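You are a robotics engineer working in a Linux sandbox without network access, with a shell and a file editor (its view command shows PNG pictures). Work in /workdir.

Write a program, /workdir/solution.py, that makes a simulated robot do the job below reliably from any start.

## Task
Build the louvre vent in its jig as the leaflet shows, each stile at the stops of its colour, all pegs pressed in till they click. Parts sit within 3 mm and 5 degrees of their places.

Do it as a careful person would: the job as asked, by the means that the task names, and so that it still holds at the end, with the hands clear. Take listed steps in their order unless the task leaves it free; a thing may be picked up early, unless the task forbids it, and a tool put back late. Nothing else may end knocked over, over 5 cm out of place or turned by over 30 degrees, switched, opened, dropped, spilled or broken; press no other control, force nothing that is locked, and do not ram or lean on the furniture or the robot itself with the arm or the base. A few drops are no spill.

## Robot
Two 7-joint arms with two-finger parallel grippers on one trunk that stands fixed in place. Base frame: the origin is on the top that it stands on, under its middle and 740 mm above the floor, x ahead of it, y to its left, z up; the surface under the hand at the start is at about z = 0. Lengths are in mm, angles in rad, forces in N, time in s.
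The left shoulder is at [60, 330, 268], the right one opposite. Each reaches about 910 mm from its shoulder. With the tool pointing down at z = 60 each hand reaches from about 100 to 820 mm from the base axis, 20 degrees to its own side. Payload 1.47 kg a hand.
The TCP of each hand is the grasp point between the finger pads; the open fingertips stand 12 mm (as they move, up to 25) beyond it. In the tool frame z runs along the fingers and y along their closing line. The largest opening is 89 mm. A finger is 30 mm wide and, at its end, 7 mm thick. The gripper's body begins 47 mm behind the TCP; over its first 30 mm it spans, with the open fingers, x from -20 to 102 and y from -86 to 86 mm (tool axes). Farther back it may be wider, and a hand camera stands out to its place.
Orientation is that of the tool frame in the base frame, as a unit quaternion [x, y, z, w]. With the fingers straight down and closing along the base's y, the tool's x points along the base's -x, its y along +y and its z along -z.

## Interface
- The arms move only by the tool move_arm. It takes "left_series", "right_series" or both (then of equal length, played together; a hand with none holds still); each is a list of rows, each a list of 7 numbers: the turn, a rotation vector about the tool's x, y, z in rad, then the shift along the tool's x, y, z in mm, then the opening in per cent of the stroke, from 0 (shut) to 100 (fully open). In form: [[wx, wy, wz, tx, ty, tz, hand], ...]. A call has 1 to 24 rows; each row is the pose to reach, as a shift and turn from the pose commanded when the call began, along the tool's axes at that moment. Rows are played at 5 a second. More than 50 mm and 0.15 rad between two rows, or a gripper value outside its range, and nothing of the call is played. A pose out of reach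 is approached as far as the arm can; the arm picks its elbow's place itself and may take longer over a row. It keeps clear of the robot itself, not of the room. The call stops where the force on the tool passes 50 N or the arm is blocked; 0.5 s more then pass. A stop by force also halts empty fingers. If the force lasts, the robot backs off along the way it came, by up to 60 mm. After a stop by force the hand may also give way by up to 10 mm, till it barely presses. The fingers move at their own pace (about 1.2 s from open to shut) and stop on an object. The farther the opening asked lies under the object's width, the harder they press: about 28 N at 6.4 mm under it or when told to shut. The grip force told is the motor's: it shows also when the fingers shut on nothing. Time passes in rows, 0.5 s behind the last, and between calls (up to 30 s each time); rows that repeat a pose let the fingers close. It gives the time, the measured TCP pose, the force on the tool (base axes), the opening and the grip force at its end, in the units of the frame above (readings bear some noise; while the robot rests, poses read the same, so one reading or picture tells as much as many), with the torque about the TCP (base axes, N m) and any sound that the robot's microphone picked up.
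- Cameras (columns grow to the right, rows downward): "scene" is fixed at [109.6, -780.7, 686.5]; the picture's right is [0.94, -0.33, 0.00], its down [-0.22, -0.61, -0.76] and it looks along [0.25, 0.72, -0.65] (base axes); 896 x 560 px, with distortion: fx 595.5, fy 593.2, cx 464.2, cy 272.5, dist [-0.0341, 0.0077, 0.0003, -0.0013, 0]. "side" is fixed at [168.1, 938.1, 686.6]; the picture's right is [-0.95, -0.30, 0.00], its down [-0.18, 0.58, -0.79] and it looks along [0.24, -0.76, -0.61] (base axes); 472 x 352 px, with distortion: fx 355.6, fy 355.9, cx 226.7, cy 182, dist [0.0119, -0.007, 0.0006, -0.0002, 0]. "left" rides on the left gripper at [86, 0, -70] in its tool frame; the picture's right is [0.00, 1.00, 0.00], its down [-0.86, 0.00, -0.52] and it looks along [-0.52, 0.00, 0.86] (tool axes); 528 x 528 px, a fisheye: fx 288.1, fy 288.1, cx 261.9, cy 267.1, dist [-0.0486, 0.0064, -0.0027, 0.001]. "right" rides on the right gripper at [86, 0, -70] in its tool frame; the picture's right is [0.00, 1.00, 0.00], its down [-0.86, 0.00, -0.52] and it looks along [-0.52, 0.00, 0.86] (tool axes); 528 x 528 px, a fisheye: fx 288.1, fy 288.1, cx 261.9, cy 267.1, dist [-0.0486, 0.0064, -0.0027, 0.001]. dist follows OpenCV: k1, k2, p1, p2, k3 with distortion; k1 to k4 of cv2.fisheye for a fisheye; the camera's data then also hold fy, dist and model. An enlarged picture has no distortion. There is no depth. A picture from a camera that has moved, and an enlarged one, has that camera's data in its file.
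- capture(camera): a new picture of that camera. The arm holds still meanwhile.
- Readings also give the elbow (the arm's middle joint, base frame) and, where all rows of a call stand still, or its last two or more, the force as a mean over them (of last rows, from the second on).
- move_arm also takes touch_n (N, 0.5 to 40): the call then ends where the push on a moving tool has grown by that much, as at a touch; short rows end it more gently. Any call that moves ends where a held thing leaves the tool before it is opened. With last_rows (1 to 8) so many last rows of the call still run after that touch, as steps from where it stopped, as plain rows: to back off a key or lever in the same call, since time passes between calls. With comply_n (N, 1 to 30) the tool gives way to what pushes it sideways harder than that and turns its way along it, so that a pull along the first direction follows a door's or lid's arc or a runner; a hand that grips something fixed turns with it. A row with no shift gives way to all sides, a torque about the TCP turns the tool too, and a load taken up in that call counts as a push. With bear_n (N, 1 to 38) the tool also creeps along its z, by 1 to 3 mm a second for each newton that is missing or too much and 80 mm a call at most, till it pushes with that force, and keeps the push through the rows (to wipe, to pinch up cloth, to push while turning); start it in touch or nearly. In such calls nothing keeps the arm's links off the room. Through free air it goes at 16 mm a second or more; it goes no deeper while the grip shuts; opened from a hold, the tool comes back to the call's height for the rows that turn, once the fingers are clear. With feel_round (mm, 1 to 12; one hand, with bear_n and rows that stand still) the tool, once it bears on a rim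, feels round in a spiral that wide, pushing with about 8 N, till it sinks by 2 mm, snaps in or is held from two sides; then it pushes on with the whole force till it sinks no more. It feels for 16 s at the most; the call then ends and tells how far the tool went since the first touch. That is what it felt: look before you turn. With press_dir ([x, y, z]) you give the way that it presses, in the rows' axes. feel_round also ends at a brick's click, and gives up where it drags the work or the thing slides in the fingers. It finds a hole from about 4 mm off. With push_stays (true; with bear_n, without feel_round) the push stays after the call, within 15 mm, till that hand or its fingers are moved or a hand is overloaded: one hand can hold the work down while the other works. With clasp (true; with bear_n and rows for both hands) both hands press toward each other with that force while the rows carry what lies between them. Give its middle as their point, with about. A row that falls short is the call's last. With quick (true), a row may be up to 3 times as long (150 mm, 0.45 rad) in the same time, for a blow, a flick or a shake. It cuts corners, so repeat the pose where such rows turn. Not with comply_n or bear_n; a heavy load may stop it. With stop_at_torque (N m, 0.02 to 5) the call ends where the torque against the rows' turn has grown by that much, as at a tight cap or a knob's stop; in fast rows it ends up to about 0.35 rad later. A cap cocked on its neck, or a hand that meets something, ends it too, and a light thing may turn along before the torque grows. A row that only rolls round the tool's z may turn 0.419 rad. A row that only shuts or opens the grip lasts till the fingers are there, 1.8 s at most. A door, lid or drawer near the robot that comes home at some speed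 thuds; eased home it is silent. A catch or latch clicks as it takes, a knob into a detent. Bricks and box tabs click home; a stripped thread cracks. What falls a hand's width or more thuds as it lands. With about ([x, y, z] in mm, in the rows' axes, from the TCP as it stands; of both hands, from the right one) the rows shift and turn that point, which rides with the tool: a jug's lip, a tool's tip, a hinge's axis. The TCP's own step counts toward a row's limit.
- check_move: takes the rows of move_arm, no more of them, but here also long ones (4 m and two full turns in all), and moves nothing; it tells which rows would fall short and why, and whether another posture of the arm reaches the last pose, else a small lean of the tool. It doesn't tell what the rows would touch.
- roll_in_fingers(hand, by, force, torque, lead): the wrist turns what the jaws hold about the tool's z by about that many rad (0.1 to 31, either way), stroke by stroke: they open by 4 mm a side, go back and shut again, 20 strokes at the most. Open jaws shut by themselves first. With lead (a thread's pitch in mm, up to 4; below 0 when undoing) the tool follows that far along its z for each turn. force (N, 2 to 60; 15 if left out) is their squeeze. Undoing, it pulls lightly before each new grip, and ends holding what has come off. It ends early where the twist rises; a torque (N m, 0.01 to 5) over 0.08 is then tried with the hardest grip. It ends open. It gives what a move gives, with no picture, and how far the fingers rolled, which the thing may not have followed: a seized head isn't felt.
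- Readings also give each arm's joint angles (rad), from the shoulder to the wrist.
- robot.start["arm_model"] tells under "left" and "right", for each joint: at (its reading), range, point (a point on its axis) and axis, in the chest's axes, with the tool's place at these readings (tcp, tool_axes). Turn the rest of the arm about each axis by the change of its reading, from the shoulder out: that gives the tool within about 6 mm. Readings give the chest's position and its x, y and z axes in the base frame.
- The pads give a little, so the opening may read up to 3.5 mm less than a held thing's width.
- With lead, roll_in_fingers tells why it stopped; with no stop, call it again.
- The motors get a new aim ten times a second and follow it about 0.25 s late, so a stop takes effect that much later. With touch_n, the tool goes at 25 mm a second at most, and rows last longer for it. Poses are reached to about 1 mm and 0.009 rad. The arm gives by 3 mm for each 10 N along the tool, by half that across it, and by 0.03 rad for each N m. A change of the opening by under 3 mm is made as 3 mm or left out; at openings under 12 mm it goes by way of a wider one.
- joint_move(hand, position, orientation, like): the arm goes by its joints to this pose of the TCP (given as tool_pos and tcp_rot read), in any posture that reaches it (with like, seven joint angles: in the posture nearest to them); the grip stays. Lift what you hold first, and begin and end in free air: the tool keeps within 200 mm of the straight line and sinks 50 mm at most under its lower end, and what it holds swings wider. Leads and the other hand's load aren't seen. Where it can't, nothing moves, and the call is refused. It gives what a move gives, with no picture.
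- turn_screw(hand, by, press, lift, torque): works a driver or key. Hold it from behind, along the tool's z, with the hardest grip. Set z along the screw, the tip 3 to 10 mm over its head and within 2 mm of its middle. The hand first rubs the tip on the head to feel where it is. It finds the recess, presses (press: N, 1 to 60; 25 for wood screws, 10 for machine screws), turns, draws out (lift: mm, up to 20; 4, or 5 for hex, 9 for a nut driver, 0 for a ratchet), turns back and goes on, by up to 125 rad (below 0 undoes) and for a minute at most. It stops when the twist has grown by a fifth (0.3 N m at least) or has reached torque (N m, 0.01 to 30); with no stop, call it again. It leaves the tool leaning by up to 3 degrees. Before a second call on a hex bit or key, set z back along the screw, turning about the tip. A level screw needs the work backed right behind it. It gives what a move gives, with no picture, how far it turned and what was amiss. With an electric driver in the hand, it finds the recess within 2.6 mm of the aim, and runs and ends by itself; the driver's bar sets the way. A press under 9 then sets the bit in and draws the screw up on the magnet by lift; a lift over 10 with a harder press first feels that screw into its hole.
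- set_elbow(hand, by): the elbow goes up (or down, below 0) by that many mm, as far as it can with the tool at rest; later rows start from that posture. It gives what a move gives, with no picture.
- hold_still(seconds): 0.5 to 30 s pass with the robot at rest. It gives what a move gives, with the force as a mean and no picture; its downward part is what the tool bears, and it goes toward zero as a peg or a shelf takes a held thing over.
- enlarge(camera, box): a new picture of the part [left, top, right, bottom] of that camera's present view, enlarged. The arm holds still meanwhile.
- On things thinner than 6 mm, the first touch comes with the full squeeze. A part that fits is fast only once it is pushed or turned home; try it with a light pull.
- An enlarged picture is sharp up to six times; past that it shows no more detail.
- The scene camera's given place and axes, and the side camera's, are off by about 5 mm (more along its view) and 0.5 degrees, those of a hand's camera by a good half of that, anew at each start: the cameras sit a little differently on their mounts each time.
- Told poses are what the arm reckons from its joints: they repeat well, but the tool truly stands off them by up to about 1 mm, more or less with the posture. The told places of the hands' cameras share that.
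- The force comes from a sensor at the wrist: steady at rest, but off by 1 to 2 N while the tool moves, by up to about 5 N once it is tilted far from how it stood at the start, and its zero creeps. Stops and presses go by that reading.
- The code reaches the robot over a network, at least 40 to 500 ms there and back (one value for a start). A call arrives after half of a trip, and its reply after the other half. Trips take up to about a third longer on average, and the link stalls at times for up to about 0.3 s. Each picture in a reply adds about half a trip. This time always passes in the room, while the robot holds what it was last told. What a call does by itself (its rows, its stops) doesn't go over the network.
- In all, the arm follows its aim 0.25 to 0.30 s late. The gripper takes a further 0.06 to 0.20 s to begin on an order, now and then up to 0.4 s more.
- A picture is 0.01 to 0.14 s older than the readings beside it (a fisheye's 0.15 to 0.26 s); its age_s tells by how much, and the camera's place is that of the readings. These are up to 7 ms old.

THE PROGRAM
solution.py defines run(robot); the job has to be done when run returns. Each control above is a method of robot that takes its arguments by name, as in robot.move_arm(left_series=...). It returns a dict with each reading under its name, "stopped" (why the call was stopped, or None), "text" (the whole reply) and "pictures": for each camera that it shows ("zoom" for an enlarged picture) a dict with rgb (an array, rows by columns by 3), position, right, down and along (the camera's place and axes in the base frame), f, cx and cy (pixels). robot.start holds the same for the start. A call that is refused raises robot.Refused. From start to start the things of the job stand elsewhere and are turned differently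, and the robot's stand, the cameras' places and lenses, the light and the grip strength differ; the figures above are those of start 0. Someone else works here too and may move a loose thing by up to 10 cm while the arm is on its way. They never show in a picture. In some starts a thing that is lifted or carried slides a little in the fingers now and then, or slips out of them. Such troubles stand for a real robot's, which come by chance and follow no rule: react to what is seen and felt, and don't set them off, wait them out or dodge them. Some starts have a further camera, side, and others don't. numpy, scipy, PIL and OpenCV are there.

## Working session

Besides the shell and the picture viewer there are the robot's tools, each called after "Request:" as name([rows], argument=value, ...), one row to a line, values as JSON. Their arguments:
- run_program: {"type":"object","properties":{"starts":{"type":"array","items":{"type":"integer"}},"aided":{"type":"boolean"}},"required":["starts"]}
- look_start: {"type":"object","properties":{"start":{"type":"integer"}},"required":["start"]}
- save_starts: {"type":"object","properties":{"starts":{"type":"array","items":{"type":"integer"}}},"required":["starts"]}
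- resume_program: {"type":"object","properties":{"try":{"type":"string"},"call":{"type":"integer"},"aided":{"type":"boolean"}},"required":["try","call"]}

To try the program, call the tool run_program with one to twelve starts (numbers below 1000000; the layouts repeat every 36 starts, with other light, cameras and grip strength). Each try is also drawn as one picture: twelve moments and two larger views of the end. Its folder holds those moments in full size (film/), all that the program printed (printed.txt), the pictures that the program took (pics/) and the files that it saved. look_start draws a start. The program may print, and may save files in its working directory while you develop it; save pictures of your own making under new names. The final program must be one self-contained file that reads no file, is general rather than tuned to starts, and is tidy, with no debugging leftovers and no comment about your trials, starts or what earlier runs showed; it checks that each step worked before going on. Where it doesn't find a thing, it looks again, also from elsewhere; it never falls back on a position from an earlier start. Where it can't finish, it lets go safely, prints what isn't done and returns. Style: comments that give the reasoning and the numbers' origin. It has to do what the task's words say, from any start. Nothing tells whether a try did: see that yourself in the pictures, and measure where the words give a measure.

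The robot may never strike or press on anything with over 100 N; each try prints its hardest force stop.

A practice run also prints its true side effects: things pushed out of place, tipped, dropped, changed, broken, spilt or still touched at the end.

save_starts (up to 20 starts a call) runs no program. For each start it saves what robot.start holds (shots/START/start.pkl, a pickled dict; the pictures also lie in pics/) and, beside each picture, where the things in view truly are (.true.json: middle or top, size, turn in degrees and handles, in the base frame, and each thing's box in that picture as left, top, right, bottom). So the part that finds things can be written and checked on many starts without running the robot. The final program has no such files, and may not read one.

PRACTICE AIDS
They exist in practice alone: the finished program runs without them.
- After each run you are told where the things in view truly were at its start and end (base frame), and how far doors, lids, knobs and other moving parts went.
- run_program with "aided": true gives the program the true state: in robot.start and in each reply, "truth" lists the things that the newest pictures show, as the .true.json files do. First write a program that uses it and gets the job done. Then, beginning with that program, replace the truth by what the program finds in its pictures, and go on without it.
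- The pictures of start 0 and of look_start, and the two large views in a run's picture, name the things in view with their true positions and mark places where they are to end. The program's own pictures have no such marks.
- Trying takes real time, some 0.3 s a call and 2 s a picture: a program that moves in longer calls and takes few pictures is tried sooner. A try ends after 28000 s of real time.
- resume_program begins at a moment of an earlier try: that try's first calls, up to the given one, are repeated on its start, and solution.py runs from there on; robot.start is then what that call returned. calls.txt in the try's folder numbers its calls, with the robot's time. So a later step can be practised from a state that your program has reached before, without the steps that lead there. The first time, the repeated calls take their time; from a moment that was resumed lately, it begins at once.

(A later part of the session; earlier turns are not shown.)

Request:
run_program(starts=[50,51,52,53,54,55,46,47,38,42,45,73], aided=true)

```text
start 50: the program ran to its end; ended at 1721 s after 1012 calls; force stops 0; side effects: none; picture: runs/037_start50/film.png
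truly, at the start (base frame, mm): red-marked stile middle [245.0, -136.0, 20.0], turned 172.0 degrees; lapped rail middle [264.0, -422.0, 20.0], turned 83.0 degrees; cover bead middle [366.0, 461.0, 6.0], turned 6.0 degrees; blue-marked stile middle [330.0, -246.0, 20.0], turned 1.0 degrees; lapped rail middle [311.0, -343.0, 20.0], turned -90.0 degrees; cover bead middle [415.0, 540.0, 6.0], turned 174.0 degrees; louvre slat middle [294.0, 386.0, 30.0], turned 83.0 degrees; louvre slat middle [298.0, 356.0, 30.0], turned 83.0 degrees; louvre slat middle [302.0, 327.0, 30.0], turned 83.0 degrees; louvre slat middle [305.0, 297.0, 30.0], turned 83.0 degrees; louvre slat middle [309.0, 267.0, 30.0], turned 83.0 degrees; corner peg middle [472.0, 381.0, 35.0], turned -90.0 degrees; button peg middle [607.0, 354.0, 6.0], turned -150.0 degrees; corner peg middle [472.0, 347.0, 35.0], turned -90.0 degrees; button peg middle [423.0, 343.0, 6.0], turned -54.0 degrees; corner peg middle [472.0, 313.0, 35.0], turned -90.0 degrees
truly, at the end (base frame, mm): red-marked stile middle [274.0, 66.0, 32.0], turned -90.0 degrees; lapped rail middle [365.0, 182.0, 32.0], turned -90.0 degrees; cover bead middle [274.0, 65.0, 58.0], turned -90.0 degrees; blue-marked stile middle [456.0, 66.0, 32.0], turned -90.0 degrees; lapped rail middle [365.0, -52.0, 32.0], turned -90.0 degrees; cover bead middle [456.0, 66.0, 58.0], turned 90.0 degrees; louvre slat middle [365.0, -7.0, 33.0], turned 90.0 degrees; louvre slat middle [366.0, 29.0, 33.0], turned 90.0 degrees; louvre slat middle [366.0, 65.0, 33.0], turned 90.0 degrees; louvre slat middle [365.0, 101.0, 33.0], turned 90.0 degrees; louvre slat middle [365.0, 137.0, 33.0], turned 90.0 degrees; corner peg middle [274.0, 183.0, 43.0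], turned -120.0 degrees; button peg middle [456.0, 120.0, 57.0], turned -87.0 degrees; corner peg middle [456.0, 183.0, 43.0], turned -112.0 degrees; button peg middle [274.0, 120.0, 57.0], turned -48.0 degrees; corner peg middle [456.0, -51.0, 43.0], turned -151.0 degrees
[145] blue stile: the blue stile slipped out of the fingers
[176] blue stile: the blue stile had to be drawn into the open
[204] blue stile: the blue stile had to be turned over
[322] slat 3: the slat slipped out of the fingers
[484] rail: the rail slipped out of the fingers
[506] rail: the rail slipped out of the fingers
[811] button peg: the button peg did not click
[1012] end 30 button peg 2879s cpu 443s

start 51: the program ran to its end; ended at 1222 s after 809 calls; force stops 0; side effects: none; picture: runs/037_start51/film.png
truly, at the start (base frame, mm): red-marked stile middle [303.0, -174.0, 20.0], turned 2.0 degrees; lapped rail middle [392.0, -337.0, 20.0], turned -92.0 degrees; cover bead middle [327.0, 397.0, 6.0], turned 2.0 degrees; blue-marked stile middle [309.0, -250.0, 20.0], turned -10.0 degrees; lapped rail middle [416.0, -444.0, 20.0], turned -121.0 degrees; cover bead middle [219.0, 510.0, 6.0], turned 6.0 degrees; louvre slat middle [277.0, 336.0, 30.0], turned 84.0 degrees; louvre slat middle [282.0, 306.0, 30.0], turned 84.0 degrees; louvre slat middle [286.0, 276.0, 30.0], turned 84.0 degrees; louvre slat middle [290.0, 247.0, 30.0], turned 84.0 degrees; louvre slat middle [295.0, 217.0, 30.0], turned 84.0 degrees; corner peg middle [472.0, 331.0, 35.0], turned -90.0 degrees; button peg middle [403.0, 333.0, 6.0], turned 137.0 degrees; corner peg middle [472.0, 297.0, 35.0], turned -90.0 degrees; button peg middle [600.0, 263.0, 6.0], turned 4.0 degrees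; corner peg middle [472.0, 263.0, 35.0], turned -90.0 degrees
truly, at the end (base frame, mm): red-marked stile middle [274.0, 15.0, 32.0], turned -90.0 degrees; lapped rail middle [365.0, -102.0, 32.0], turned -90.0 degrees; cover bead middle [274.0, 15.0, 58.0], turned -90.0 degrees; blue-marked stile middle [456.0, 16.0, 32.0], turned -90.0 degrees; lapped rail middle [365.0, 132.0, 32.0], turned -90.0 degrees; cover bead middle [456.0, 16.0, 58.0], turned -90.0 degrees; louvre slat middle [364.0, -57.0, 33.0], turned 90.0 degrees; louvre slat middle [366.0, -21.0, 33.0], turned 90.0 degrees; louvre slat middle [364.0, 15.0, 33.0], turned 90.0 degrees; louvre slat middle [366.0, 51.0, 33.0], turned 90.0 degrees; louvre slat middle [364.0, 87.0, 33.0], turned 90.0 degrees; corner peg middle [274.0, -102.0, 43.0], turned -150.0 degrees; button peg middle [456.0, -38.0, 57.0], turned -164.0 degrees; corner peg middle [456.0, -101.0, 43.0], turned -150.0 degrees; button peg middle [456.0, 70.0, 57.0], turned -127.0 degrees; corner peg middle [274.0, 132.0, 43.0], turned -150.0 degrees
[809] end 30 button peg 1688s cpu 110s

start 52: the program ran to its end; ended at 528 s after 377 calls; force stops 0; side effects: none; picture: runs/037_start52/film.png
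truly, at the start (base frame, mm): red-marked stile middle [340.0, -127.0, 20.0], turned 1.0 degrees; lapped rail middle [269.0, -262.0, 20.0], turned 85.0 degrees; cover bead middle [224.0, 466.0, 6.0], turned 0.0 degrees; blue-marked stile middle [275.0, -191.0, 20.0], turned -5.0 degrees; lapped rail middle [504.0, -360.0, 20.0], turned 122.0 degrees; cover bead middle [252.0, 564.0, 6.0], turned 9.0 degrees; louvre slat middle [284.0, 388.0, 30.0], turned 64.0 degrees; louvre slat middle [278.0, 359.0, 30.0], turned 64.0 degrees; louvre slat middle [272.0, 330.0, 30.0], turned 64.0 degrees; louvre slat middle [266.0, 300.0, 30.0], turned 64.0 degrees; louvre slat middle [259.0, 271.0, 30.0], turned 64.0 degrees; corner peg middle [470.0, 358.0, 35.0], turned -89.0 degrees; button peg middle [614.0, 380.0, 6.0], turned 27.0 degrees; corner peg middle [471.0, 324.0, 35.0], turned -89.0 degrees; button peg middle [403.0, 461.0, 6.0], turned -34.0 degrees; corner peg middle [471.0, 290.0, 35.0], turned -89.0 degrees
truly, at the end (base frame, mm): red-marked stile middle [224.0, 66.0, 32.0], turned -90.0 degrees; lapped rail middle [269.0, -262.0, 20.0], turned 85.0 degrees; cover bead middle [224.0, 466.0, 6.0], turned 0.0 degrees; blue-marked stile middle [406.0, 66.0, 32.0], turned -90.0 degrees; lapped rail middle [504.0, -360.0, 20.0], turned 122.0 degrees; cover bead middle [252.0, 564.0, 6.0], turned 9.0 degrees; louvre slat middle [284.0, 388.0, 30.0], turned 62.0 degrees; louvre slat middle [278.0, 359.0, 30.0], turned 62.0 degrees; louvre slat middle [315.0, 137.0, 33.0], turned 90.0 degrees; louvre slat middle [266.0, 300.0, 30.0], turned 62.0 degrees; louvre slat middle [259.0, 271.0, 30.0], turned 62.0 degrees; corner peg middle [470.0, 358.0, 35.0],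 turned -89.0 degrees; button peg middle [614.0, 380.0, 6.0], turned 27.0 degrees; corner peg middle [471.0, 324.0, 35.0], turned -89.0 degrees; button peg middle [403.0, 461.0, 6.0], turned -34.0 degrees; corner peg middle [471.0, 290.0, 35.0], turned -89.0 degrees
[330] slat 2: no hand can bring the slat to its place
[330] slat 2: no hand can bring the slat to its place
[338] slat 2: no hand can bring the slat to its place
[338] slat 2: no hand can bring the slat to its place
[339] slat 2: no hand can bring the slat to its place
[339] slat 2: no hand can bring the slat to its place
[340] slat 2: no hand can bring the slat to its place
[340] slat 2: no hand can bring the slat to its place
[341] slat 2: no hand can bring the slat to its place
[341] slat 2: no hand can bring the slat to its place
[341] Traceback (most recent call last):
  File "solution.py", line 2498, in run
    (job.attempt(name, step) if hasattr(job, 'attempt') else step())
     ~~~~~~~~~~~^^^^^^^^^^^^
  File "solution.py", line 2323, in attempt
    raise Stuck("it failed ten times")
<run_path>.Stuck: it failed ten times

[377] end 7 slat 2 819s cpu 161s

start 53: the program ran to its end; ended at 1569 s after 968 calls; force stops 0; side effects: none; picture: runs/037_start53/film.png
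truly, at the start (base frame, mm): red-marked stile middle [268.0, -191.0, 20.0], turned -2.0 degrees; lapped rail middle [346.0, -314.0, 20.0], turned -86.0 degrees; cover bead middle [373.0, 411.0, 6.0], turned 172.0 degrees; blue-marked stile middle [331.0, -254.0, 20.0], turned 1.0 degrees; lapped rail middle [284.0, -418.0, 20.0], turned -104.0 degrees; cover bead middle [351.0, 545.0, 6.0], turned -2.0 degrees; louvre slat middle [254.0, 327.0, 30.0], turned 79.0 degrees; louvre slat middle [256.0, 297.0, 30.0], turned 79.0 degrees; louvre slat middle [257.0, 267.0, 30.0], turned 79.0 degrees; louvre slat middle [259.0, 237.0, 30.0], turned 79.0 degrees; louvre slat middle [260.0, 207.0, 30.0], turned 79.0 degrees; corner peg middle [472.0, 331.0, 35.0], turned -90.0 degrees; button peg middle [393.0, 297.0, 6.0], turned 23.0 degrees; corner peg middle [472.0, 297.0, 35.0], turned -90.0 degrees; button peg middle [596.0, 341.0, 6.0], turned 159.0 degrees; corner peg middle [472.0, 263.0, 35.0], turned -90.0 degrees
truly, at the end (base frame, mm): red-marked stile middle [274.0, 16.0, 32.0], turned -90.0 degrees; lapped rail middle [365.0, -102.0, 32.0], turned -90.0 degrees; cover bead middle [274.0, 16.0, 58.0], turned 90.0 degrees; blue-marked stile middle [456.0, 15.0, 32.0], turned -90.0 degrees; lapped rail middle [365.0, 132.0, 32.0], turned 90.0 degrees; cover bead middle [456.0, 15.0, 58.0], turned -90.0 degrees; louvre slat middle [365.0, -57.0, 33.0], turned 90.0 degrees; louvre slat middle [365.0, -21.0, 33.0], turned 90.0 degrees; louvre slat middle [366.0, 15.0, 33.0], turned 90.0 degrees; louvre slat middle [365.0, 51.0, 33.0], turned 90.0 degrees; louvre slat middle [365.0, 87.0, 33.0], turned 90.0 degrees; corner peg middle [456.0, -102.0, 43.0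], turned -150.0 degrees; button peg middle [274.0, 70.0, 57.0], turned -47.0 degrees; corner peg middle [274.0, -101.0, 43.0], turned -148.0 degrees; button peg middle [456.0, -39.0, 57.0], turned -162.0 degrees; corner peg middle [456.0, 132.0, 43.0], turned -121.0 degrees
[146] blue stile: the blue stile slipped out of the fingers
[171] blue stile: the blue stile did not come between the fingers
[200] blue stile: the blue stile had to be turned over
[777] button peg: the left hand fell short of its aim
[820] button peg: the left hand fell short of its aim
[968] end 30 button peg 2272s cpu 289s

start 54: the program ran to its end; ended at 1055 s after 801 calls; force stops 0; side effects: none; picture: runs/037_start54/film.png
truly, at the start (base frame, mm): red-marked stile middle [378.0, -190.0, 20.0], turned -3.0 degrees; lapped rail middle [435.0, -327.0, 20.0], turned -97.0 degrees; cover bead middle [389.0, 430.0, 6.0], turned 7.0 degrees; blue-marked stile middle [380.0, -263.0, 20.0], turned 179.0 degrees; lapped rail middle [320.0, -436.0, 20.0], turned 118.0 degrees; cover bead middle [339.0, 529.0, 6.0], turned -5.0 degrees; louvre slat middle [271.0, 340.0, 30.0], turned 69.0 degrees; louvre slat middle [268.0, 311.0, 30.0], turned 69.0 degrees; louvre slat middle [265.0, 281.0, 30.0], turned 69.0 degrees; louvre slat middle [261.0, 251.0, 30.0], turned 69.0 degrees; louvre slat middle [258.0, 221.0, 30.0], turned 69.0 degrees; corner peg middle [402.0, 306.0, 35.0], turned -88.0 degrees; button peg middle [626.0, 273.0, 6.0], turned 34.0 degrees; corner peg middle [403.0, 272.0, 35.0], turned -88.0 degrees; button peg middle [496.0, 364.0, 6.0], turned 61.0 degrees; corner peg middle [404.0, 238.0, 35.0], turned -88.0 degrees
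truly, at the end (base frame, mm): red-marked stile middle [274.0, 15.0, 32.0], turned -90.0 degrees; lapped rail middle [364.0, -102.0, 32.0], turned -90.0 degrees; cover bead middle [274.0, 15.0, 58.0], turned -90.0 degrees; blue-marked stile middle [456.0, 15.0, 32.0], turned -90.0 degrees; lapped rail middle [365.0, 132.0, 32.0], turned -90.0 degrees; cover bead middle [456.0, 15.0, 58.0], turned -90.0 degrees; louvre slat middle [365.0, -57.0, 33.0], turned 90.0 degrees; louvre slat middle [364.0, -21.0, 33.0], turned 90.0 degrees; louvre slat middle [364.0, 15.0, 33.0], turned 90.0 degrees; louvre slat middle [365.0, 51.0, 33.0], turned 90.0 degrees; louvre slat middle [365.0, 87.0, 33.0], turned 90.0 degrees; corner peg middle [274.0, 133.0, 43.0], turned -149.0 degrees; button peg middle [456.0, -39.0, 57.0], turned -162.0 degrees; corner peg middle [456.0, 132.0, 43.0], turned -121.0 degrees; button peg middle [455.0, 69.0, 57.0], turned 69.0 degrees; corner peg middle [273.0, -102.0, 43.0], turned -149.0 degrees
[801] end 30 button peg 1494s cpu 99s

start 55: the program ran to its end; ended at 2555 s after 2149 calls; force stops 0; side effects: none; picture: runs/037_start55/film.png
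truly, at the start (base frame, mm): red-marked stile middle [321.0, -526.0, 20.0], turned 2.0 degrees; lapped rail middle [305.0, -671.0, 20.0], turned -90.0 degrees; cover bead middle [445.0, 192.0, 6.0], turned 5.0 degrees; blue-marked stile middle [331.0, -600.0, 20.0], turned -8.0 degrees; lapped rail middle [295.0, -718.0, 20.0], turned 90.0 degrees; cover bead middle [326.0, 90.0, 6.0], turned -15.0 degrees; louvre slat middle [151.0, -12.0, 30.0], turned 98.0 degrees; louvre slat middle [162.0, -39.0, 30.0], turned 98.0 degrees; louvre slat middle [173.0, -67.0, 30.0], turned 98.0 degrees; louvre slat middle [185.0, -95.0, 30.0], turned 98.0 degrees; louvre slat middle [196.0, -123.0, 30.0], turned 98.0 degrees; corner peg middle [440.0, -38.0, 35.0], turned -73.0 degrees; button peg middle [374.0, -73.0, 6.0], turned -127.0 degrees; corner peg middle [450.0, -71.0, 35.0], turned -73.0 degrees; button peg middle [485.0, -60.0, 27.0], turned -73.0 degrees; corner peg middle [460.0, -103.0, 35.0], turned -73.0 degrees
truly, at the end (base frame, mm): red-marked stile middle [224.0, -335.0, 32.0], turned -90.0 degrees; lapped rail middle [315.0, -452.0, 32.0], turned -90.0 degrees; cover bead middle [405.0, -336.0, 58.0], turned -90.0 degrees; blue-marked stile middle [406.0, -336.0, 32.0], turned -90.0 degrees; lapped rail middle [315.0, -218.0, 32.0], turned 90.0 degrees; cover bead middle [144.0, -330.0, 6.0], turned 89.0 degrees; louvre slat middle [315.0, -336.0, 33.0], turned -90.0 degrees; louvre slat middle [314.0, -408.0, 33.0], turned 90.0 degrees; louvre slat middle [315.0, -300.0, 33.0], turned 90.0 degrees; louvre slat middle [314.0, -372.0, 33.0], turned 90.0 degrees; louvre slat middle [316.0, -264.0, 33.0], turned 90.0 degrees; corner peg middle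 [406.0, -219.0, 43.0], turned -83.0 degrees; button peg middle [406.0, -390.0, 57.0], turned 6.0 degrees; corner peg middle [224.0, -218.0, 43.0], turned -121.0 degrees; button peg middle [177.0, -350.0, 18.0], turned -104.0 degrees; corner peg middle [406.0, -453.0, 43.0], turned -56.0 degrees
[252] slat 3: the slat is not in the fingers as it was
[315] slat 4: the slat was not gripped
[560] slat 4: the slat is not where it was seen
[709] slat 5: the slat slipped out of the fingers
[1119] cover bead: the cover bead is not fully in its seat
[1220] button peg: the button peg did not come between the fingers
[1236] button peg: the button peg did not come between the fingers
[1451] button peg: the button peg did not click
[1456] button peg: the button peg is not where it was seen
[1559] button peg: the button peg is not in its hole
[1638] button peg: the button peg had to be drawn into the open
[1700] button peg: the button peg was not gripped
[1803] button peg: the button peg was not gripped
[1899] button peg: the button peg was not gripped
[2002] button peg: the button peg was not gripped
[2142] button peg: no hand can bring the button peg to its place
[2142] button peg: no hand can bring the button peg to its place
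[2146] button peg: no hand can bring the button peg to its place
[2146] button peg: no hand can bring the button peg to its place
[2147] button peg: no hand can bring the button peg to its place
[2147] button peg: no hand can bring the button peg to its place
[2148] button peg: no hand can bring the button peg to its place
[2148] button peg: no hand can bring the button peg to its place
[2149] button peg: no hand can bring the button peg to its place
[2149] button peg: no hand can bring the button peg to its place
[2149] Traceback (most recent call last):
  File "solution.py", line 2498, in run
    (job.attempt(name, step) if hasattr(job, 'attempt') else step())
     ~~~~~~~~~~~^^^^^^^^^^^^
  File "solution.py", line 2323, in attempt
    raise Stuck("it failed ten times")
<run_path>.Stuck: it failed ten times

[2149] end 29 button peg 4341s cpu 1082s

start 46: the program ran to its end; ended at 988 s after 794 calls; force stops 0; side effects: none; picture: runs/037_start46/film.png
truly, at the start (base frame, mm): red-marked stile middle [390.0, -201.0, 20.0], turned 0.0 degrees; lapped rail middle [447.0, -453.0, 20.0], turned -100.0 degrees; cover bead middle [359.0, 413.0, 6.0], turned -5.0 degrees; blue-marked stile middle [377.0, -270.0, 20.0], turned 9.0 degrees; lapped rail middle [391.0, -356.0, 20.0], turned -91.0 degrees; cover bead middle [435.0, 549.0, 6.0], turned 155.0 degrees; louvre slat middle [296.0, 329.0, 30.0], turned 78.0 degrees; louvre slat middle [298.0, 299.0, 30.0], turned 78.0 degrees; louvre slat middle [299.0, 269.0, 30.0], turned 78.0 degrees; louvre slat middle [300.0, 239.0, 30.0], turned 78.0 degrees; louvre slat middle [301.0, 209.0, 30.0], turned 78.0 degrees; corner peg middle [461.0, 336.0, 35.0], turned -104.0 degrees; button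 peg middle [639.0, 330.0, 6.0], turned -77.0 degrees; corner peg middle [453.0, 303.0, 35.0], turned -104.0 degrees; button peg middle [632.0, 255.0, 6.0], turned -34.0 degrees; corner peg middle [444.0, 270.0, 35.0], turned -104.0 degrees
truly, at the end (base frame, mm): red-marked stile middle [274.0, 16.0, 32.0], turned -90.0 degrees; lapped rail middle [364.0, 133.0, 32.0], turned -90.0 degrees; cover bead middle [274.0, 15.0, 58.0], turned -90.0 degrees; blue-marked stile middle [456.0, 15.0, 32.0], turned -90.0 degrees; lapped rail middle [364.0, -102.0, 32.0], turned -90.0 degrees; cover bead middle [455.0, 15.0, 58.0], turned 90.0 degrees; louvre slat middle [365.0, -57.0, 33.0], turned 90.0 degrees; louvre slat middle [365.0, -21.0, 33.0], turned 90.0 degrees; louvre slat middle [365.0, 15.0, 33.0], turned 90.0 degrees; louvre slat middle [364.0, 51.0, 33.0], turned 90.0 degrees; louvre slat middle [364.0, 87.0, 33.0], turned 90.0 degrees; corner peg middle [274.0, -102.0, 43.0], turned -149.0 degrees; button peg middle [455.0, 69.0, 57.0], turned 70.0 degrees; corner peg middle [456.0, -102.0, 43.0], turned -150.0 degrees; button peg middle [456.0, -39.0, 57.0], turned -140.0 degrees; corner peg middle [273.0, 133.0, 43.0], turned -149.0 degrees
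[794] end 30 button peg 1406s cpu 88s

start 47: the program ran to its end; ended at 1082 s after 802 calls; force stops 0; side effects: none; picture: runs/037_start47/film.png
truly, at the start (base frame, mm): red-marked stile middle [275.0, -539.0, 20.0], turned -4.0 degrees; lapped rail middle [255.0, -675.0, 20.0], turned -84.0 degrees; cover bead middle [330.0, 84.0, 6.0], turned -10.0 degrees; blue-marked stile middle [312.0, -603.0, 20.0], turned 1.0 degrees; lapped rail middle [396.0, -754.0, 20.0], turned 102.0 degrees; cover bead middle [285.0, 210.0, 6.0], turned -2.0 degrees; louvre slat middle [169.0, -11.0, 30.0], turned 92.0 degrees; louvre slat middle [178.0, -39.0, 30.0], turned 92.0 degrees; louvre slat middle [186.0, -68.0, 30.0], turned 92.0 degrees; louvre slat middle [195.0, -97.0, 30.0], turned 92.0 degrees; louvre slat middle [203.0, -126.0, 30.0], turned 92.0 degrees; corner peg middle [539.0, -55.0, 35.0], turned -88.0 degrees; button peg middle [442.0, -72.0, 6.0], turned 103.0 degrees; corner peg middle [540.0, -89.0, 35.0], turned -88.0 degrees; button peg middle [450.0, 12.0, 6.0], turned 54.0 degrees; corner peg middle [542.0, -123.0, 35.0], turned -88.0 degrees
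truly, at the end (base frame, mm): red-marked stile middle [224.0, -335.0, 32.0], turned -90.0 degrees; lapped rail middle [315.0, -452.0, 32.0], turned -90.0 degrees; cover bead middle [224.0, -335.0, 58.0], turned -90.0 degrees; blue-marked stile middle [406.0, -335.0, 32.0], turned -90.0 degrees; lapped rail middle [315.0, -218.0, 32.0], turned 90.0 degrees; cover bead middle [406.0, -336.0, 58.0], turned 90.0 degrees; louvre slat middle [315.0, -408.0, 33.0], turned 90.0 degrees; louvre slat middle [315.0, -372.0, 33.0], turned 90.0 degrees; louvre slat middle [315.0, -336.0, 33.0], turned 90.0 degrees; louvre slat middle [315.0, -300.0, 33.0], turned 90.0 degrees; louvre slat middle [315.0, -264.0, 33.0], turned 90.0 degrees; corner peg middle [406.0, -218.0, 43.0], turned 35.0 degrees; button peg middle [406.0, -389.0, 57.0], turned -54.0 degrees; corner peg middle [223.0, -218.0, 43.0], turned 169.0 degrees; button peg middle [223.0, -282.0, 57.0], turned 5.0 degrees; corner peg middle [406.0, -452.0, 43.0], turned -167.0 degrees
[332] slat 5: the slat is not fully in its grooves
[377] slat 5: the slat is not fully in its grooves
[401] slat 5: the slat is not in the fingers as it was
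[802] end 30 button peg 1762s cpu 182s

start 38: the program ran to its end; ended at 1296 s after 860 calls; force stops 0; side effects: none; picture: runs/037_start38/film.png
truly, at the start (base frame, mm): red-marked stile middle [330.0, -199.0, 20.0], turned 1.0 degrees; lapped rail middle [438.0, -358.0, 20.0], turned -88.0 degrees; cover bead middle [373.0, 414.0, 6.0], turned 4.0 degrees; blue-marked stile middle [308.0, -280.0, 20.0], turned -1.0 degrees; lapped rail middle [334.0, -436.0, 20.0], turned -90.0 degrees; cover bead middle [180.0, 499.0, 6.0], turned -113.0 degrees; louvre slat middle [255.0, 330.0, 30.0], turned 88.0 degrees; louvre slat middle [262.0, 301.0, 30.0], turned 88.0 degrees; louvre slat middle [269.0, 271.0, 30.0], turned 88.0 degrees; louvre slat middle [275.0, 242.0, 30.0], turned 88.0 degrees; louvre slat middle [282.0, 213.0, 30.0], turned 88.0 degrees; corner peg middle [472.0, 331.0, 35.0], turned -90.0 degrees; button peg middle [384.0, 290.0, 6.0], turned -149.0 degrees; corner peg middle [472.0, 297.0, 35.0], turned -90.0 degrees; button peg middle [575.0, 204.0, 6.0], turned -28.0 degrees; corner peg middle [472.0, 263.0, 35.0], turned -90.0 degrees
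truly, at the end (base frame, mm): red-marked stile middle [274.0, 16.0, 32.0], turned -90.0 degrees; lapped rail middle [365.0, -102.0, 32.0], turned -90.0 degrees; cover bead middle [274.0, 15.0, 58.0], turned -90.0 degrees; blue-marked stile middle [456.0, 16.0, 32.0], turned -90.0 degrees; lapped rail middle [365.0, 132.0, 32.0], turned -90.0 degrees; cover bead middle [455.0, 16.0, 58.0], turned 90.0 degrees; louvre slat middle [365.0, -57.0, 33.0], turned 90.0 degrees; louvre slat middle [364.0, -21.0, 33.0], turned 90.0 degrees; louvre slat middle [364.0, 15.0, 33.0], turned 90.0 degrees; louvre slat middle [364.0, 51.0, 33.0], turned -90.0 degrees; louvre slat middle [364.0, 87.0, 33.0], turned 90.0 degrees; corner peg middle [456.0, 133.0, 43.0], turned -121.0 degrees; button peg middle [274.0, -38.0, 57.0], turned -15.0 degrees; corner peg middle [274.0, 133.0, 43.0], turned -149.0 degrees; button peg middle [456.0, 70.0, 57.0], turned 50.0 degrees; corner peg middle [455.0, -101.0, 43.0], turned -149.0 degrees
[121] red stile: the red stile did not come between the fingers
[280] slat 2: the slat does not go into its grooves
[814] button peg: the button peg had to be drawn into the open
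[860] end 30 button peg 1970s cpu 228s

start 42: the program ran to its end; ended at 1082 s after 774 calls; force stops 0; side effects: none; picture: runs/037_start42/film.png
truly, at the start (base frame, mm): red-marked stile middle [345.0, -180.0, 20.0], turned -6.0 degrees; lapped rail middle [355.0, -321.0, 20.0], turned -90.0 degrees; cover bead middle [298.0, 410.0, 6.0], turned 0.0 degrees; blue-marked stile middle [310.0, -267.0, 20.0], turned 3.0 degrees; lapped rail middle [344.0, -392.0, 20.0], turned -79.0 degrees; cover bead middle [545.0, 433.0, 6.0], turned 170.0 degrees; louvre slat middle [236.0, 333.0, 30.0], turned 100.0 degrees; louvre slat middle [248.0, 306.0, 30.0], turned 100.0 degrees; louvre slat middle [261.0, 279.0, 30.0], turned 100.0 degrees; louvre slat middle [273.0, 251.0, 30.0], turned 100.0 degrees; louvre slat middle [285.0, 224.0, 30.0], turned 100.0 degrees; corner peg middle [472.0, 331.0, 35.0], turned -90.0 degrees; button peg middle [386.0, 269.0, 6.0], turned -139.0 degrees; corner peg middle [472.0, 297.0, 35.0], turned -90.0 degrees; button peg middle [614.0, 236.0, 6.0], turned -26.0 degrees; corner peg middle [472.0, 263.0, 35.0], turned -90.0 degrees
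truly, at the end (base frame, mm): red-marked stile middle [274.0, 16.0, 32.0], turned -90.0 degrees; lapped rail middle [365.0, -102.0, 32.0], turned -90.0 degrees; cover bead middle [274.0, 16.0, 58.0], turned -90.0 degrees; blue-marked stile middle [456.0, 15.0, 32.0], turned -90.0 degrees; lapped rail middle [365.0, 132.0, 32.0], turned -90.0 degrees; cover bead middle [457.0, 15.0, 58.0], turned 90.0 degrees; louvre slat middle [365.0, -57.0, 33.0], turned 90.0 degrees; louvre slat middle [365.0, -21.0, 33.0], turned 90.0 degrees; louvre slat middle [365.0, 15.0, 33.0], turned 90.0 degrees; louvre slat middle [366.0, 51.0, 33.0], turned 90.0 degrees; louvre slat middle [366.0, 87.0, 33.0], turned 90.0 degrees; corner peg middle [456.0, 132.0, 43.0], turned -120.0 degrees; button peg middle [274.0, -38.0, 57.0], turned -15.0 degrees; corner peg middle [274.0, 132.0, 43.0], turned -148.0 degrees; button peg middle [456.0, -38.0, 57.0], turned -141.0 degrees; corner peg middle [456.0, -102.0, 43.0], turned -149.0 degrees
[774] end 30 button peg 1517s cpu 96s

start 45: the program ran to its end; ended at 1248 s after 876 calls; force stops 0; side effects: none; picture: runs/037_start45/film.png
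truly, at the start (base frame, mm): red-marked stile middle [361.0, -179.0, 20.0], turned 0.0 degrees; lapped rail middle [318.0, -307.0, 20.0], turned -97.0 degrees; cover bead middle [361.0, 396.0, 6.0], turned 2.0 degrees; blue-marked stile middle [341.0, -238.0, 20.0], turned -4.0 degrees; lapped rail middle [428.0, -425.0, 20.0], turned -127.0 degrees; cover bead middle [245.0, 468.0, 6.0], turned -10.0 degrees; louvre slat middle [353.0, 327.0, 30.0], turned 73.0 degrees; louvre slat middle [351.0, 297.0, 30.0], turned 73.0 degrees; louvre slat middle [350.0, 267.0, 30.0], turned 73.0 degrees; louvre slat middle [348.0, 237.0, 30.0], turned 73.0 degrees; louvre slat middle [347.0, 207.0, 30.0], turned 73.0 degrees; corner peg middle [472.0, 336.0, 35.0], turned -89.0 degrees; button peg middle [542.0, 389.0, 6.0], turned 31.0 degrees; corner peg middle [472.0, 302.0, 35.0], turned -89.0 degrees; button peg middle [697.0, 229.0, 6.0], turned 59.0 degrees; corner peg middle [473.0, 268.0, 35.0], turned -89.0 degrees
truly, at the end (base frame, mm): red-marked stile middle [274.0, 15.0, 32.0], turned -90.0 degrees; lapped rail middle [364.0, -102.0, 32.0], turned -90.0 degrees; cover bead middle [274.0, 15.0, 58.0], turned -90.0 degrees; blue-marked stile middle [456.0, 15.0, 32.0], turned -90.0 degrees; lapped rail middle [365.0, 132.0, 32.0], turned -90.0 degrees; cover bead middle [456.0, 15.0, 58.0], turned -90.0 degrees; louvre slat middle [365.0, -58.0, 33.0], turned 90.0 degrees; louvre slat middle [364.0, -22.0, 33.0], turned 90.0 degrees; louvre slat middle [365.0, 14.0, 33.0], turned 90.0 degrees; louvre slat middle [366.0, 50.0, 33.0], turned 90.0 degrees; louvre slat middle [364.0, 86.0, 33.0], turned 90.0 degrees; corner peg middle [274.0, 132.0, 43.0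], turned -118.0 degrees; button peg middle [456.0, 69.0, 57.0], turned 70.0 degrees; corner peg middle [456.0, 132.0, 43.0], turned -145.0 degrees; button peg middle [456.0, -39.0, 57.0], turned -139.0 degrees; corner peg middle [273.0, -102.0, 43.0], turned -171.0 degrees
[145] blue stile: the blue stile slipped out of the fingers
[175] blue stile: the blue stile had to be turned over
[722] button peg: the button peg slipped out of the fingers
[876] end 30 button peg 1875s cpu 293s

start 73: the program ran to its end; ended at 1301 s after 911 calls; force stops 0; side effects: none; picture: runs/037_start73/film.png
truly, at the start (base frame, mm): red-marked stile middle [319.0, -197.0, 20.0], turned -4.0 degrees; lapped rail middle [286.0, -345.0, 20.0], turned 94.0 degrees; cover bead middle [503.0, 403.0, 6.0], turned -2.0 degrees; blue-marked stile middle [347.0, -257.0, 20.0], turned -1.0 degrees; lapped rail middle [408.0, -412.0, 20.0], turned -93.0 degrees; cover bead middle [271.0, 523.0, 6.0], turned -49.0 degrees; louvre slat middle [320.0, 340.0, 30.0], turned 76.0 degrees; louvre slat middle [320.0, 310.0, 30.0], turned 76.0 degrees; louvre slat middle [320.0, 280.0, 30.0], turned 76.0 degrees; louvre slat middle [320.0, 250.0, 30.0], turned 76.0 degrees; louvre slat middle [320.0, 220.0, 30.0], turned 76.0 degrees; corner peg middle [472.0, 331.0, 35.0], turned -90.0 degrees; button peg middle [661.0, 226.0, 6.0], turned -37.0 degrees; corner peg middle [472.0, 297.0, 35.0], turned -90.0 degrees; button peg middle [562.0, 325.0, 6.0], turned -41.0 degrees; corner peg middle [472.0, 263.0, 35.0], turned -90.0 degrees
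truly, at the end (base frame, mm): red-marked stile middle [274.0, 14.0, 32.0], turned -90.0 degrees; lapped rail middle [365.0, -102.0, 32.0], turned 90.0 degrees; cover bead middle [273.0, 14.0, 58.0], turned -90.0 degrees; blue-marked stile middle [456.0, 16.0, 32.0], turned -90.0 degrees; lapped rail middle [365.0, 132.0, 32.0], turned -90.0 degrees; cover bead middle [456.0, 16.0, 58.0], turned 90.0 degrees; louvre slat middle [366.0, -57.0, 33.0], turned 90.0 degrees; louvre slat middle [365.0, -21.0, 33.0], turned 90.0 degrees; louvre slat middle [365.0, 15.0, 33.0], turned 90.0 degrees; louvre slat middle [365.0, 51.0, 33.0], turned 90.0 degrees; louvre slat middle [365.0, 87.0, 33.0], turned 90.0 degrees; corner peg middle [274.0, 131.0, 43.0], turned -148.0 degrees; button peg middle [456.0, -38.0, 57.0], turned -162.0 degrees; corner peg middle [456.0, 133.0, 43.0], turned -96.0 degrees; button peg middle [274.0, -39.0, 57.0], turned 9.0 degrees; corner peg middle [456.0, -101.0, 43.0], turned -150.0 degrees
[686] button peg: the button peg did not click
[691] button peg: the button peg is not where it was seen
[718] button peg: the button peg was not gripped
[866] button peg: the button peg had to be drawn into the open
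[911] end 30 button peg 1906s cpu 170s
```

```bash
cd /workdir; grep -v "true-est\|cand" runs/037_start52/notes.txt | cut -c1-170 | sed -n '/===== 5/,$p' | head -60; sed -n '225,345p' runs/037_start52/log.txt | cut -c1-220 | awk 'NR<45 || NR>95'
```

```text
[244] ===== 5 blue stile 369s
[246] take <[178.6  -0.  -22.4] [ 6.1 -0.  45.5]> (np.float64(32.0), np.float64(46.0), np.float64(2.0), 0)
[250] confirm blue stile right 0.89 <[-0.1  0.  -0. ] [ 0.3 -0.4  0. ]>
[252] confirm blue stile right 0.84 <[-0.1  0.1 -0.1] [ 0.1 -0.6  0.4]>
[259] held 0.84 <[-0.2  0.2 -0.2] [ 1.5 -1.2  0.4]>
[259] sight 0.86 <[-0.   0.2 -0. ] [-0.8  0.   0.3]>
[261] in <[ 0.1  0.1 -0. ] [-0.4  0.8 -0. ]> [-0.8  0.5  2.9]
[266] sight 0.84 <[0.1 0.3 0. ] [-0.7  0.3  0.1]>
[266] inspect blue stile 0.84 <[ 0.2 -0.  -0.1] [0.1 0.4 0.1]> 0.68
[266] ===== 6 slat 1 405s
[268] take <[-178.6    0.   -22.4] [-17.8   0.   26.8]> (np.float64(8.0), np.float64(16.5), np.float64(2.0), 0)
[281] confirm slat right 0.86 <[-1.  -0.   0.2] [-0.1  0.   0.9]>
[283] confirm slat right 0.78 <[-2.2 -0.  -0.2] [-0.1 -0.6  0.3]>
[292] depth -1.00 True [-0.4  0.1  0.9]
[296] held 0.66 <[0.4 0.  0.1] [-0.2 -0.7 -0.8]>
[296] sight 0.81 <[0.3 0.  0.1] [ 0.3  0.  -0.3]>
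[298] in <[ 0.1  0.2 -0.2] [ 0.3  1.4 46.7]> [-0.1 -0.1 -0.6] True
[326] touch <[-0.1 -0.2  0.2] [ 0.1 -1.1  1.5]> [ 0.  -0.6  1.1]
[330] sight 0.79 <[0.2 0.4 0.2] [-0.2  0.5 -0.1]>
[330] inspect slat 0.66 <[0.6 0.  0.1] [-0.  -0.7 -4.1]> 4.30
[330] ===== 7 slat 2 504s
[330] !! slat 2: no hand can bring the slat to its place
[330] !! slat 2: no hand can bring the slat to its place
[338] !! slat 2: no hand can bring the slat to its place
[338] !! slat 2: no hand can bring the slat to its place
[339] !! slat 2: no hand can bring the slat to its place
[339] !! slat 2: no hand can bring the slat to its place
[340] !! slat 2: no hand can bring the slat to its place
[340] !! slat 2: no hand can bring the slat to its place
[341] !! slat 2: no hand can bring the slat to its place
[341] !! slat 2: no hand can bring the slat to its place
[341] !! Traceback (most recent call last): /   File "solution.py", line 2498, in run /     (job.attempt(name, step) if hasattr(job, 'attempt') else step()) /      ~~~~~~
[377] !! end 7 slat 2 819s cpu 161s
225 move_arm right {'right_series': 8} 1.4s 227.2 [351.9 104.3 177.7] [0.1 0.5 0. ] 46.5 [ 1.01  0.22 -0.03  1.92  0.01  1.   -1.02] None
226 move_arm right {'right_series': 8} 1.4s 229.8 [340.7 -82.6 125.7] [-0.1  0.1 -0.1] 46.5 [ 0.84 -0.16 -0.12  2.54 -0.01  0.77 -2.19] None
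227 move_arm right {'right_series': 3} 0.8s 231.2 [ 338.3 -129.   112.6] [ 0.1  0.3 -0.1] 46.5 [ 0.87 -0.25 -0.26  2.66 -0.07  0.72 -2.49] None
228 capture None {'camera': 'right'} 0.9s
229 move_arm right {'right_series': 4, 'touch_n': 6} 2.4s 235.7 [ 339.  -128.2   42.8] [-0.3  0.3 -0.3] 46.5 [ 0.88 -0.02 -0.26  2.7  -0.01  0.46 -2.53] None
230 capture None {'camera': 'right'} 1.2s
231 move_arm right {'right_series': 1} 1.6s 237.9 [ 338.9 -128.4   42.9] [-0.3  0.2  0.1] 32.0 [ 0.88 -0.02 -0.26  2.7  -0.01  0.46 -2.53] None {'left_mean force': [0.11, -0.1, 0.3], 'right_mean force': [-0.33, 0.31, -0.
232 move_arm right {'right_series': 3} 1.9s 239.4 [ 338.8 -128.2   78. ] [ 0.3  0.5 -1.9] 32.0 [ 0.87 -0.14 -0.25  2.68 -0.06  0.59 -2.49] None
233 check_move right {'right_series': 4} 0.5s every row is in reach
234 move_arm right {'right_series': 8} 3.6s 243.1 [281.4 -32.3 109.6] [-0.3  0.1 -2. ] 32.0 [ 0.9  -0.13  0.03  2.57  0.01  0.71 -1.44] None
235 move_arm right {'right_series': 8} 2.7s 245.5 [223.2  64.1  77.5] [ 0.1  0.  -1.7] 32.0 [ 0.97  0.11  0.21  2.4  -0.04  0.63 -0.36] None
236 move_arm right {'right_series': 1} 1.1s 246.6 [223.7  62.5  76.9] [-0.1  0.5 -1.6] 32.0 [ 0.97  0.11  0.21  2.4  -0.04  0.63 -0.36] None
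237 capture None {'camera': 'right'} 1.5s
238 move_arm right {'right_series': 2} 1.8s 248.5 [224.4  64.1  69. ] [-0.2  0.4 -1.8] 32.0 [ 0.97  0.13  0.21  2.4  -0.05  0.61 -0.36] None
239 move_arm right {'right_series': 6, 'touch_n': 14} 2.8s 250.6 [224.5  64.7  54.6] [-0.8 -0.4  2.3] 32.0 [ 0.97  0.18  0.2   2.4  -0.07  0.58 -0.34] None
240 move_arm right {'right_series': 1} 1.6s 252.1 [224.4  64.   52.6] [-0.4  0.4 -0.1] 39.5 [ 0.97  0.18  0.2   2.4  -0.07  0.57 -0.34] None {'left_mean force': [0.1, -0.11, 0.28], 'right_mean force': [-0.38, 0.32, 1.06]
241 move_arm right {'right_series': 3} 0.9s 253.6 [224.2  64.6  77.5] [ 0.1  0.4 -0.3] 39.5 [ 0.96  0.12  0.21  2.39 -0.04  0.65 -0.36] None
242 check_move right {'right_series': 2} 0.2s every row is in reach
243 move_arm right {'right_series': 3} 0.9s 255.4 [224.1  64.2 112.5] [-0.3  0.2 -0.1] 88.8 [ 0.95  0.04  0.22  2.36 -0.01  0.75 -0.38] None
244 capture None {'camera': 'right'} 1.0s
245 check_move right {'right_series': 3} 0.5s every row is in reach
246 check_move right {'right_series': 4} 0.3s every row is in reach
247 check_move right {'right_series': 2} 0.3s every row is in reach
248 move_arm right {'right_series': 8} 1.4s 259.8 [263.  -74.1 112.9] [-0.2  0.4 -0.1] 45.5 [ 0.82 -0.24  0.02  2.64  0.15  0.82  0.05] None
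249 move_arm right {'right_series': 8} 1.5s 262.2 [ 297.3 -195.3  113.1] [-0.1  0.5 -0.2] 45.5 [ 0.53 -0.32 -0.11  2.7   0.11  0.98  0.46] None
250 capture None {'camera': 'right'} 1.4s
251 move_arm right {'right_series': 4, 'touch_n': 6} 2.4s 266.6 [ 280.1 -193.7   45.2] [0.  0.4 0. ] 45.5 [ 0.56 -0.16 -0.09  2.81  0.18  0.72  0.41] None
252 capture None {'camera': 'right'} 1.0s
253 move_arm right {'right_series': 1} 1.5s 268.7 [ 280.4 -193.5   45.6] [-0.3  0.4  1. ] 32.0 [ 0.56 -0.16 -0.09  2.8   0.18  0.72  0.42] None {'left_mean force': [0.07, -0.19, 0.3], 'right_mean force': [-0.26, 0.52, 0.
254 move_arm right {'right_series': 3} 1.7s 270.2 [ 279.5 -194.3   80.4] [ 0.   0.5 -2. ] 32.0 [ 0.54 -0.28 -0.08  2.78  0.14  0.87  0.46] None
255 check_move right {'right_series': 5} 0.9s every row is in reach
256 move_arm right {'right_series': 8} 2.9s 273.4 [338.9 -77.9 139.7] [-0.1  0.4 -1.7] 32.0 [ 0.56 -0.1   0.08  2.41  0.21  0.96  1.3 ] None
257 move_arm right {'right_series': 8} 2.9s 275.9 [406.3  56.7 140.2] [-0.3 -0.1 -2. ] 32.0 [0.65 0.21 0.14 2.08 0.2  0.78 2.24] None
258 move_arm right {'right_series': 4} 1.8s 277.6 [405.7  55.9  78.7] [ 0.   0.  -1.9] 32.0 [0.65 0.29 0.16 2.2  0.28 0.49 2.14] None
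259 capture None {'camera': 'right'} 1.6s
260 move_arm right {'right_series': 2} 1.7s 279.5 [406.7  58.3  70.6] [-0.5  0.4 -1.8] 32.0 [0.65 0.31 0.16 2.2  0.28 0.47 2.13] None
261 move_arm right {'right_series': 6, 'touch_n': 14} 2.7s 281.6 [406.7  58.6  56.7] [-0.8  0.5  2.9] 32.0 [0.65 0.35 0.16 2.2  0.28 0.43 2.13] None
262 move_arm right {'right_series': 1} 1.9s 283.2 [406.4  58.4  56.9] [-0.3  0.1 -0.1] 38.5 [0.65 0.35 0.16 2.2  0.28 0.43 2.13] None {'left_mean force': [0.12, -0.17, 0.32], 'right_mean force': [-0.31, 0.15, -0.31]}
263 move_arm right {'right_series': 3} 2.8s 284.7 [406.2  51.8  78.2] [ 0.1  0.5 -0.4] 38.5 [0.65 0.28 0.15 2.22 0.27 0.48 2.13] None
264 check_move right {'right_series': 2} 0.3s every row is in reach
265 move_arm right {'right_series': 3} 0.9s 286.6 [405.9  43.1 112.5] [0.1 0.5 0. ] 88.5 [0.64 0.19 0.14 2.22 0.26 0.58 2.15] None
266 capture None {'camera': 'right'} 1.2s
267 check_move right {'right_series': 5} 0.5s every row is in reach
268 check_move right {'right_series': 3} 0.3s every row is in reach
320 move_arm right {'right_series': 4} 1.1s 377.5 [ 294.2 -122.2  171.6] [0.2 0.9 0.2] 16.0 [-0.09 -0.45  0.6   2.56  0.54  1.19  0.57] None
321 set_elbow right {'hand': 'right', 'by': 250} 0.8s 378.8 [ 294.2 -122.5  171.4] [-0.2  0.2  0.2] 16.0 [ 0.07 -0.42  0.46  2.57  0.47  1.15  0.63] None {'right hand out of reach, approached as far as the arm can': 'row
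322 move_arm right {'right_series': 5} 1.3s 380.7 [314.9  64.1 111.1] [-0.1  0.2  0.3] 16.0 [0.22 0.26 0.65 2.17 0.32 0.85 0.78] None
323 move_arm right {'right_series': 8} 2.0s 384.0 [315.3  64.  110.7] [-0.1 -0.2  0.2] 16.0 [ 0.07  0.06  0.85  2.51  1.74  0.41 -0.7 ] None
324 move_arm right {'right_series': 2} 0.8s 385.3 [314.6  64.1 104.1] [-0.2  0.   0.1] 16.0 [ 0.07  0.09  0.85  2.5   1.76  0.39 -0.74] None
325 move_arm right {'right_series': 1} 1.0s 386.7 [314.7  64.  104.1] [-0.3  0.2  0.2] 0.0 [ 0.07  0.09  0.85  2.5   1.76  0.4  -0.73] None {'left_mean force': [-0.03, 0.03, 0.18], 'right_mean force': [-0.32, 0.23, 0.27]
326 move_arm right {'right_series': 12, 'touch_n': 3} 4.3s 390.2 [315.2 104.4  64.8] [ 0.  -0.6  1.1] 0.0 [ 0.22  0.37  0.79  2.32  1.96  0.22 -1.01] stopped in row 12 (right hand): the force on the tool changed by as mu
327 move_arm right {'right_series': 4} 3.0s 391.9 [314.6  76.9  89. ] [-0.1  0.1  0.2] 0.0 [ 0.12  0.2   0.84  2.44  1.84  0.32 -0.85] None
328 check_move right {'right_series': 2} 0.3s every row is in reach
329 move_arm right {'right_series': 4} 1.2s 394.0 [314.1  51.3 159. ] [-0.4 -0.1  0.5] 83.2 [ 0.06 -0.2   0.8   2.57  1.56  0.59 -0.43] None
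330 capture None {'camera': 'right'} 0.9s
331 check_move right {'right_series': 2} 9.3s every row is in reach
332 move_arm right {'right_series': 8} 1.6s 417.4 [315.2  51.4 159.5] [0.  0.2 0.3] 88.8 [-0.02  0.14  0.86  2.17  0.35  0.97  0.77] None
333 move_arm right {'right_series': 6} 1.3s 419.5 [ 289.9 -167.9  215.5] [ 0.2  0.1 -0.1] 88.8 [-0.17 -0.63  0.52  2.55  0.5   1.38  0.51] None
334 set_elbow right {'hand': 'right', 'by': 250} 0.8s 420.7 [ 289.5 -167.6  215.2] [-0.3  0.3  0.1] 88.8 [-0.07 -0.6   0.43  2.55  0.45  1.35  0.56] None {'right hand out of reach, approached as far as the arm can': 'row
335 move_arm right {'right_series': 4} 1.1s 422.4 [ 272.4 -314.3  254.1] [-0.3  0.   0.4] 88.8 [-0.24 -0.83  0.15  2.6   0.19  1.52  0.45] None
336 move_arm right {'right_series': 4} 1.5s 424.9 [ 257.1 -460.6  292. ] [-0.2  0.   0.3] 88.8 [-0.43 -0.77 -0.1   2.48 -0.07  1.53  0.31] None
337 move_arm right {'right_series': 4} 1.0s 426.6 [ 239.7 -607.7  330.4] [-0.2  0.   0. ] 88.8 [-0.55 -0.54 -0.34  2.21 -0.17  1.45  0.18] None
338 joint_move right {'hand': 'right', 'position': [239.7, -607.7, 330.4], 'like': [-0.9931098078395934, 0, 0, 2.0, 0, 1.5, -0.002753611412376955], 'orientation': [0.8772030960278174, -0.480111158601314, -0.0020004631608
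339 joint_move right {'hand': 'right', 'position': [239.9, -606.6, 330.5], 'like': [-0.9896310947687749, 0, 0, 2.0, 0, 1.5, -0.0062338848889496035], 'orientation': [0.8772044124449245, -0.4801118791032654, -0.00200046616
340 joint_move right {'hand': 'right', 'position': [239.8, -606.6, 330.2], 'like': [-0.9893435229184316, 0, 0, 2.0, 0, 1.5, -0.006523319336473321], 'orientation': [0.8772061676769533, -0.48011283977757985, -0.00100023508
341 joint_move right {'hand': 'right', 'position': [239.9, -606.5, 330.2], 'like': [-0.9889242834137506, 0, 0, 2.0, 0, 1.5, -0.0069425588411569095], 'orientation': [0.8772061676769533, -0.48011283977757985, -0.0010002350
342 check_move left {'left_series': 1} 10.2s left hand would fall short: row 1 (row 1: the arm would meet the robot's body; short by 162.0 mm and 1.134 rad; another posture of the arm reaches the last pose)
343 check_move left {'left_series': 2} 0.3s left hand would fall short: row 1, 2 (row 1: the arm would meet the robot's body; short by 120.0 mm and 0.559 rad; another posture of the arm reaches the last pose)
344 check_move left {'left_series': 1} 0.3s left hand would fall short: row 1 (row 1: the arm would meet the robot's body; short by 162.0 mm and 1.134 rad; another posture of the arm reaches the last pose)
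345 check_move left {'left_series': 2} 0.4s left hand would fall short: row 1, 2 (row 1: the arm would meet the robot's body; short by 120.0 mm and 0.559 rad; another posture of the arm reaches the last pose)
```

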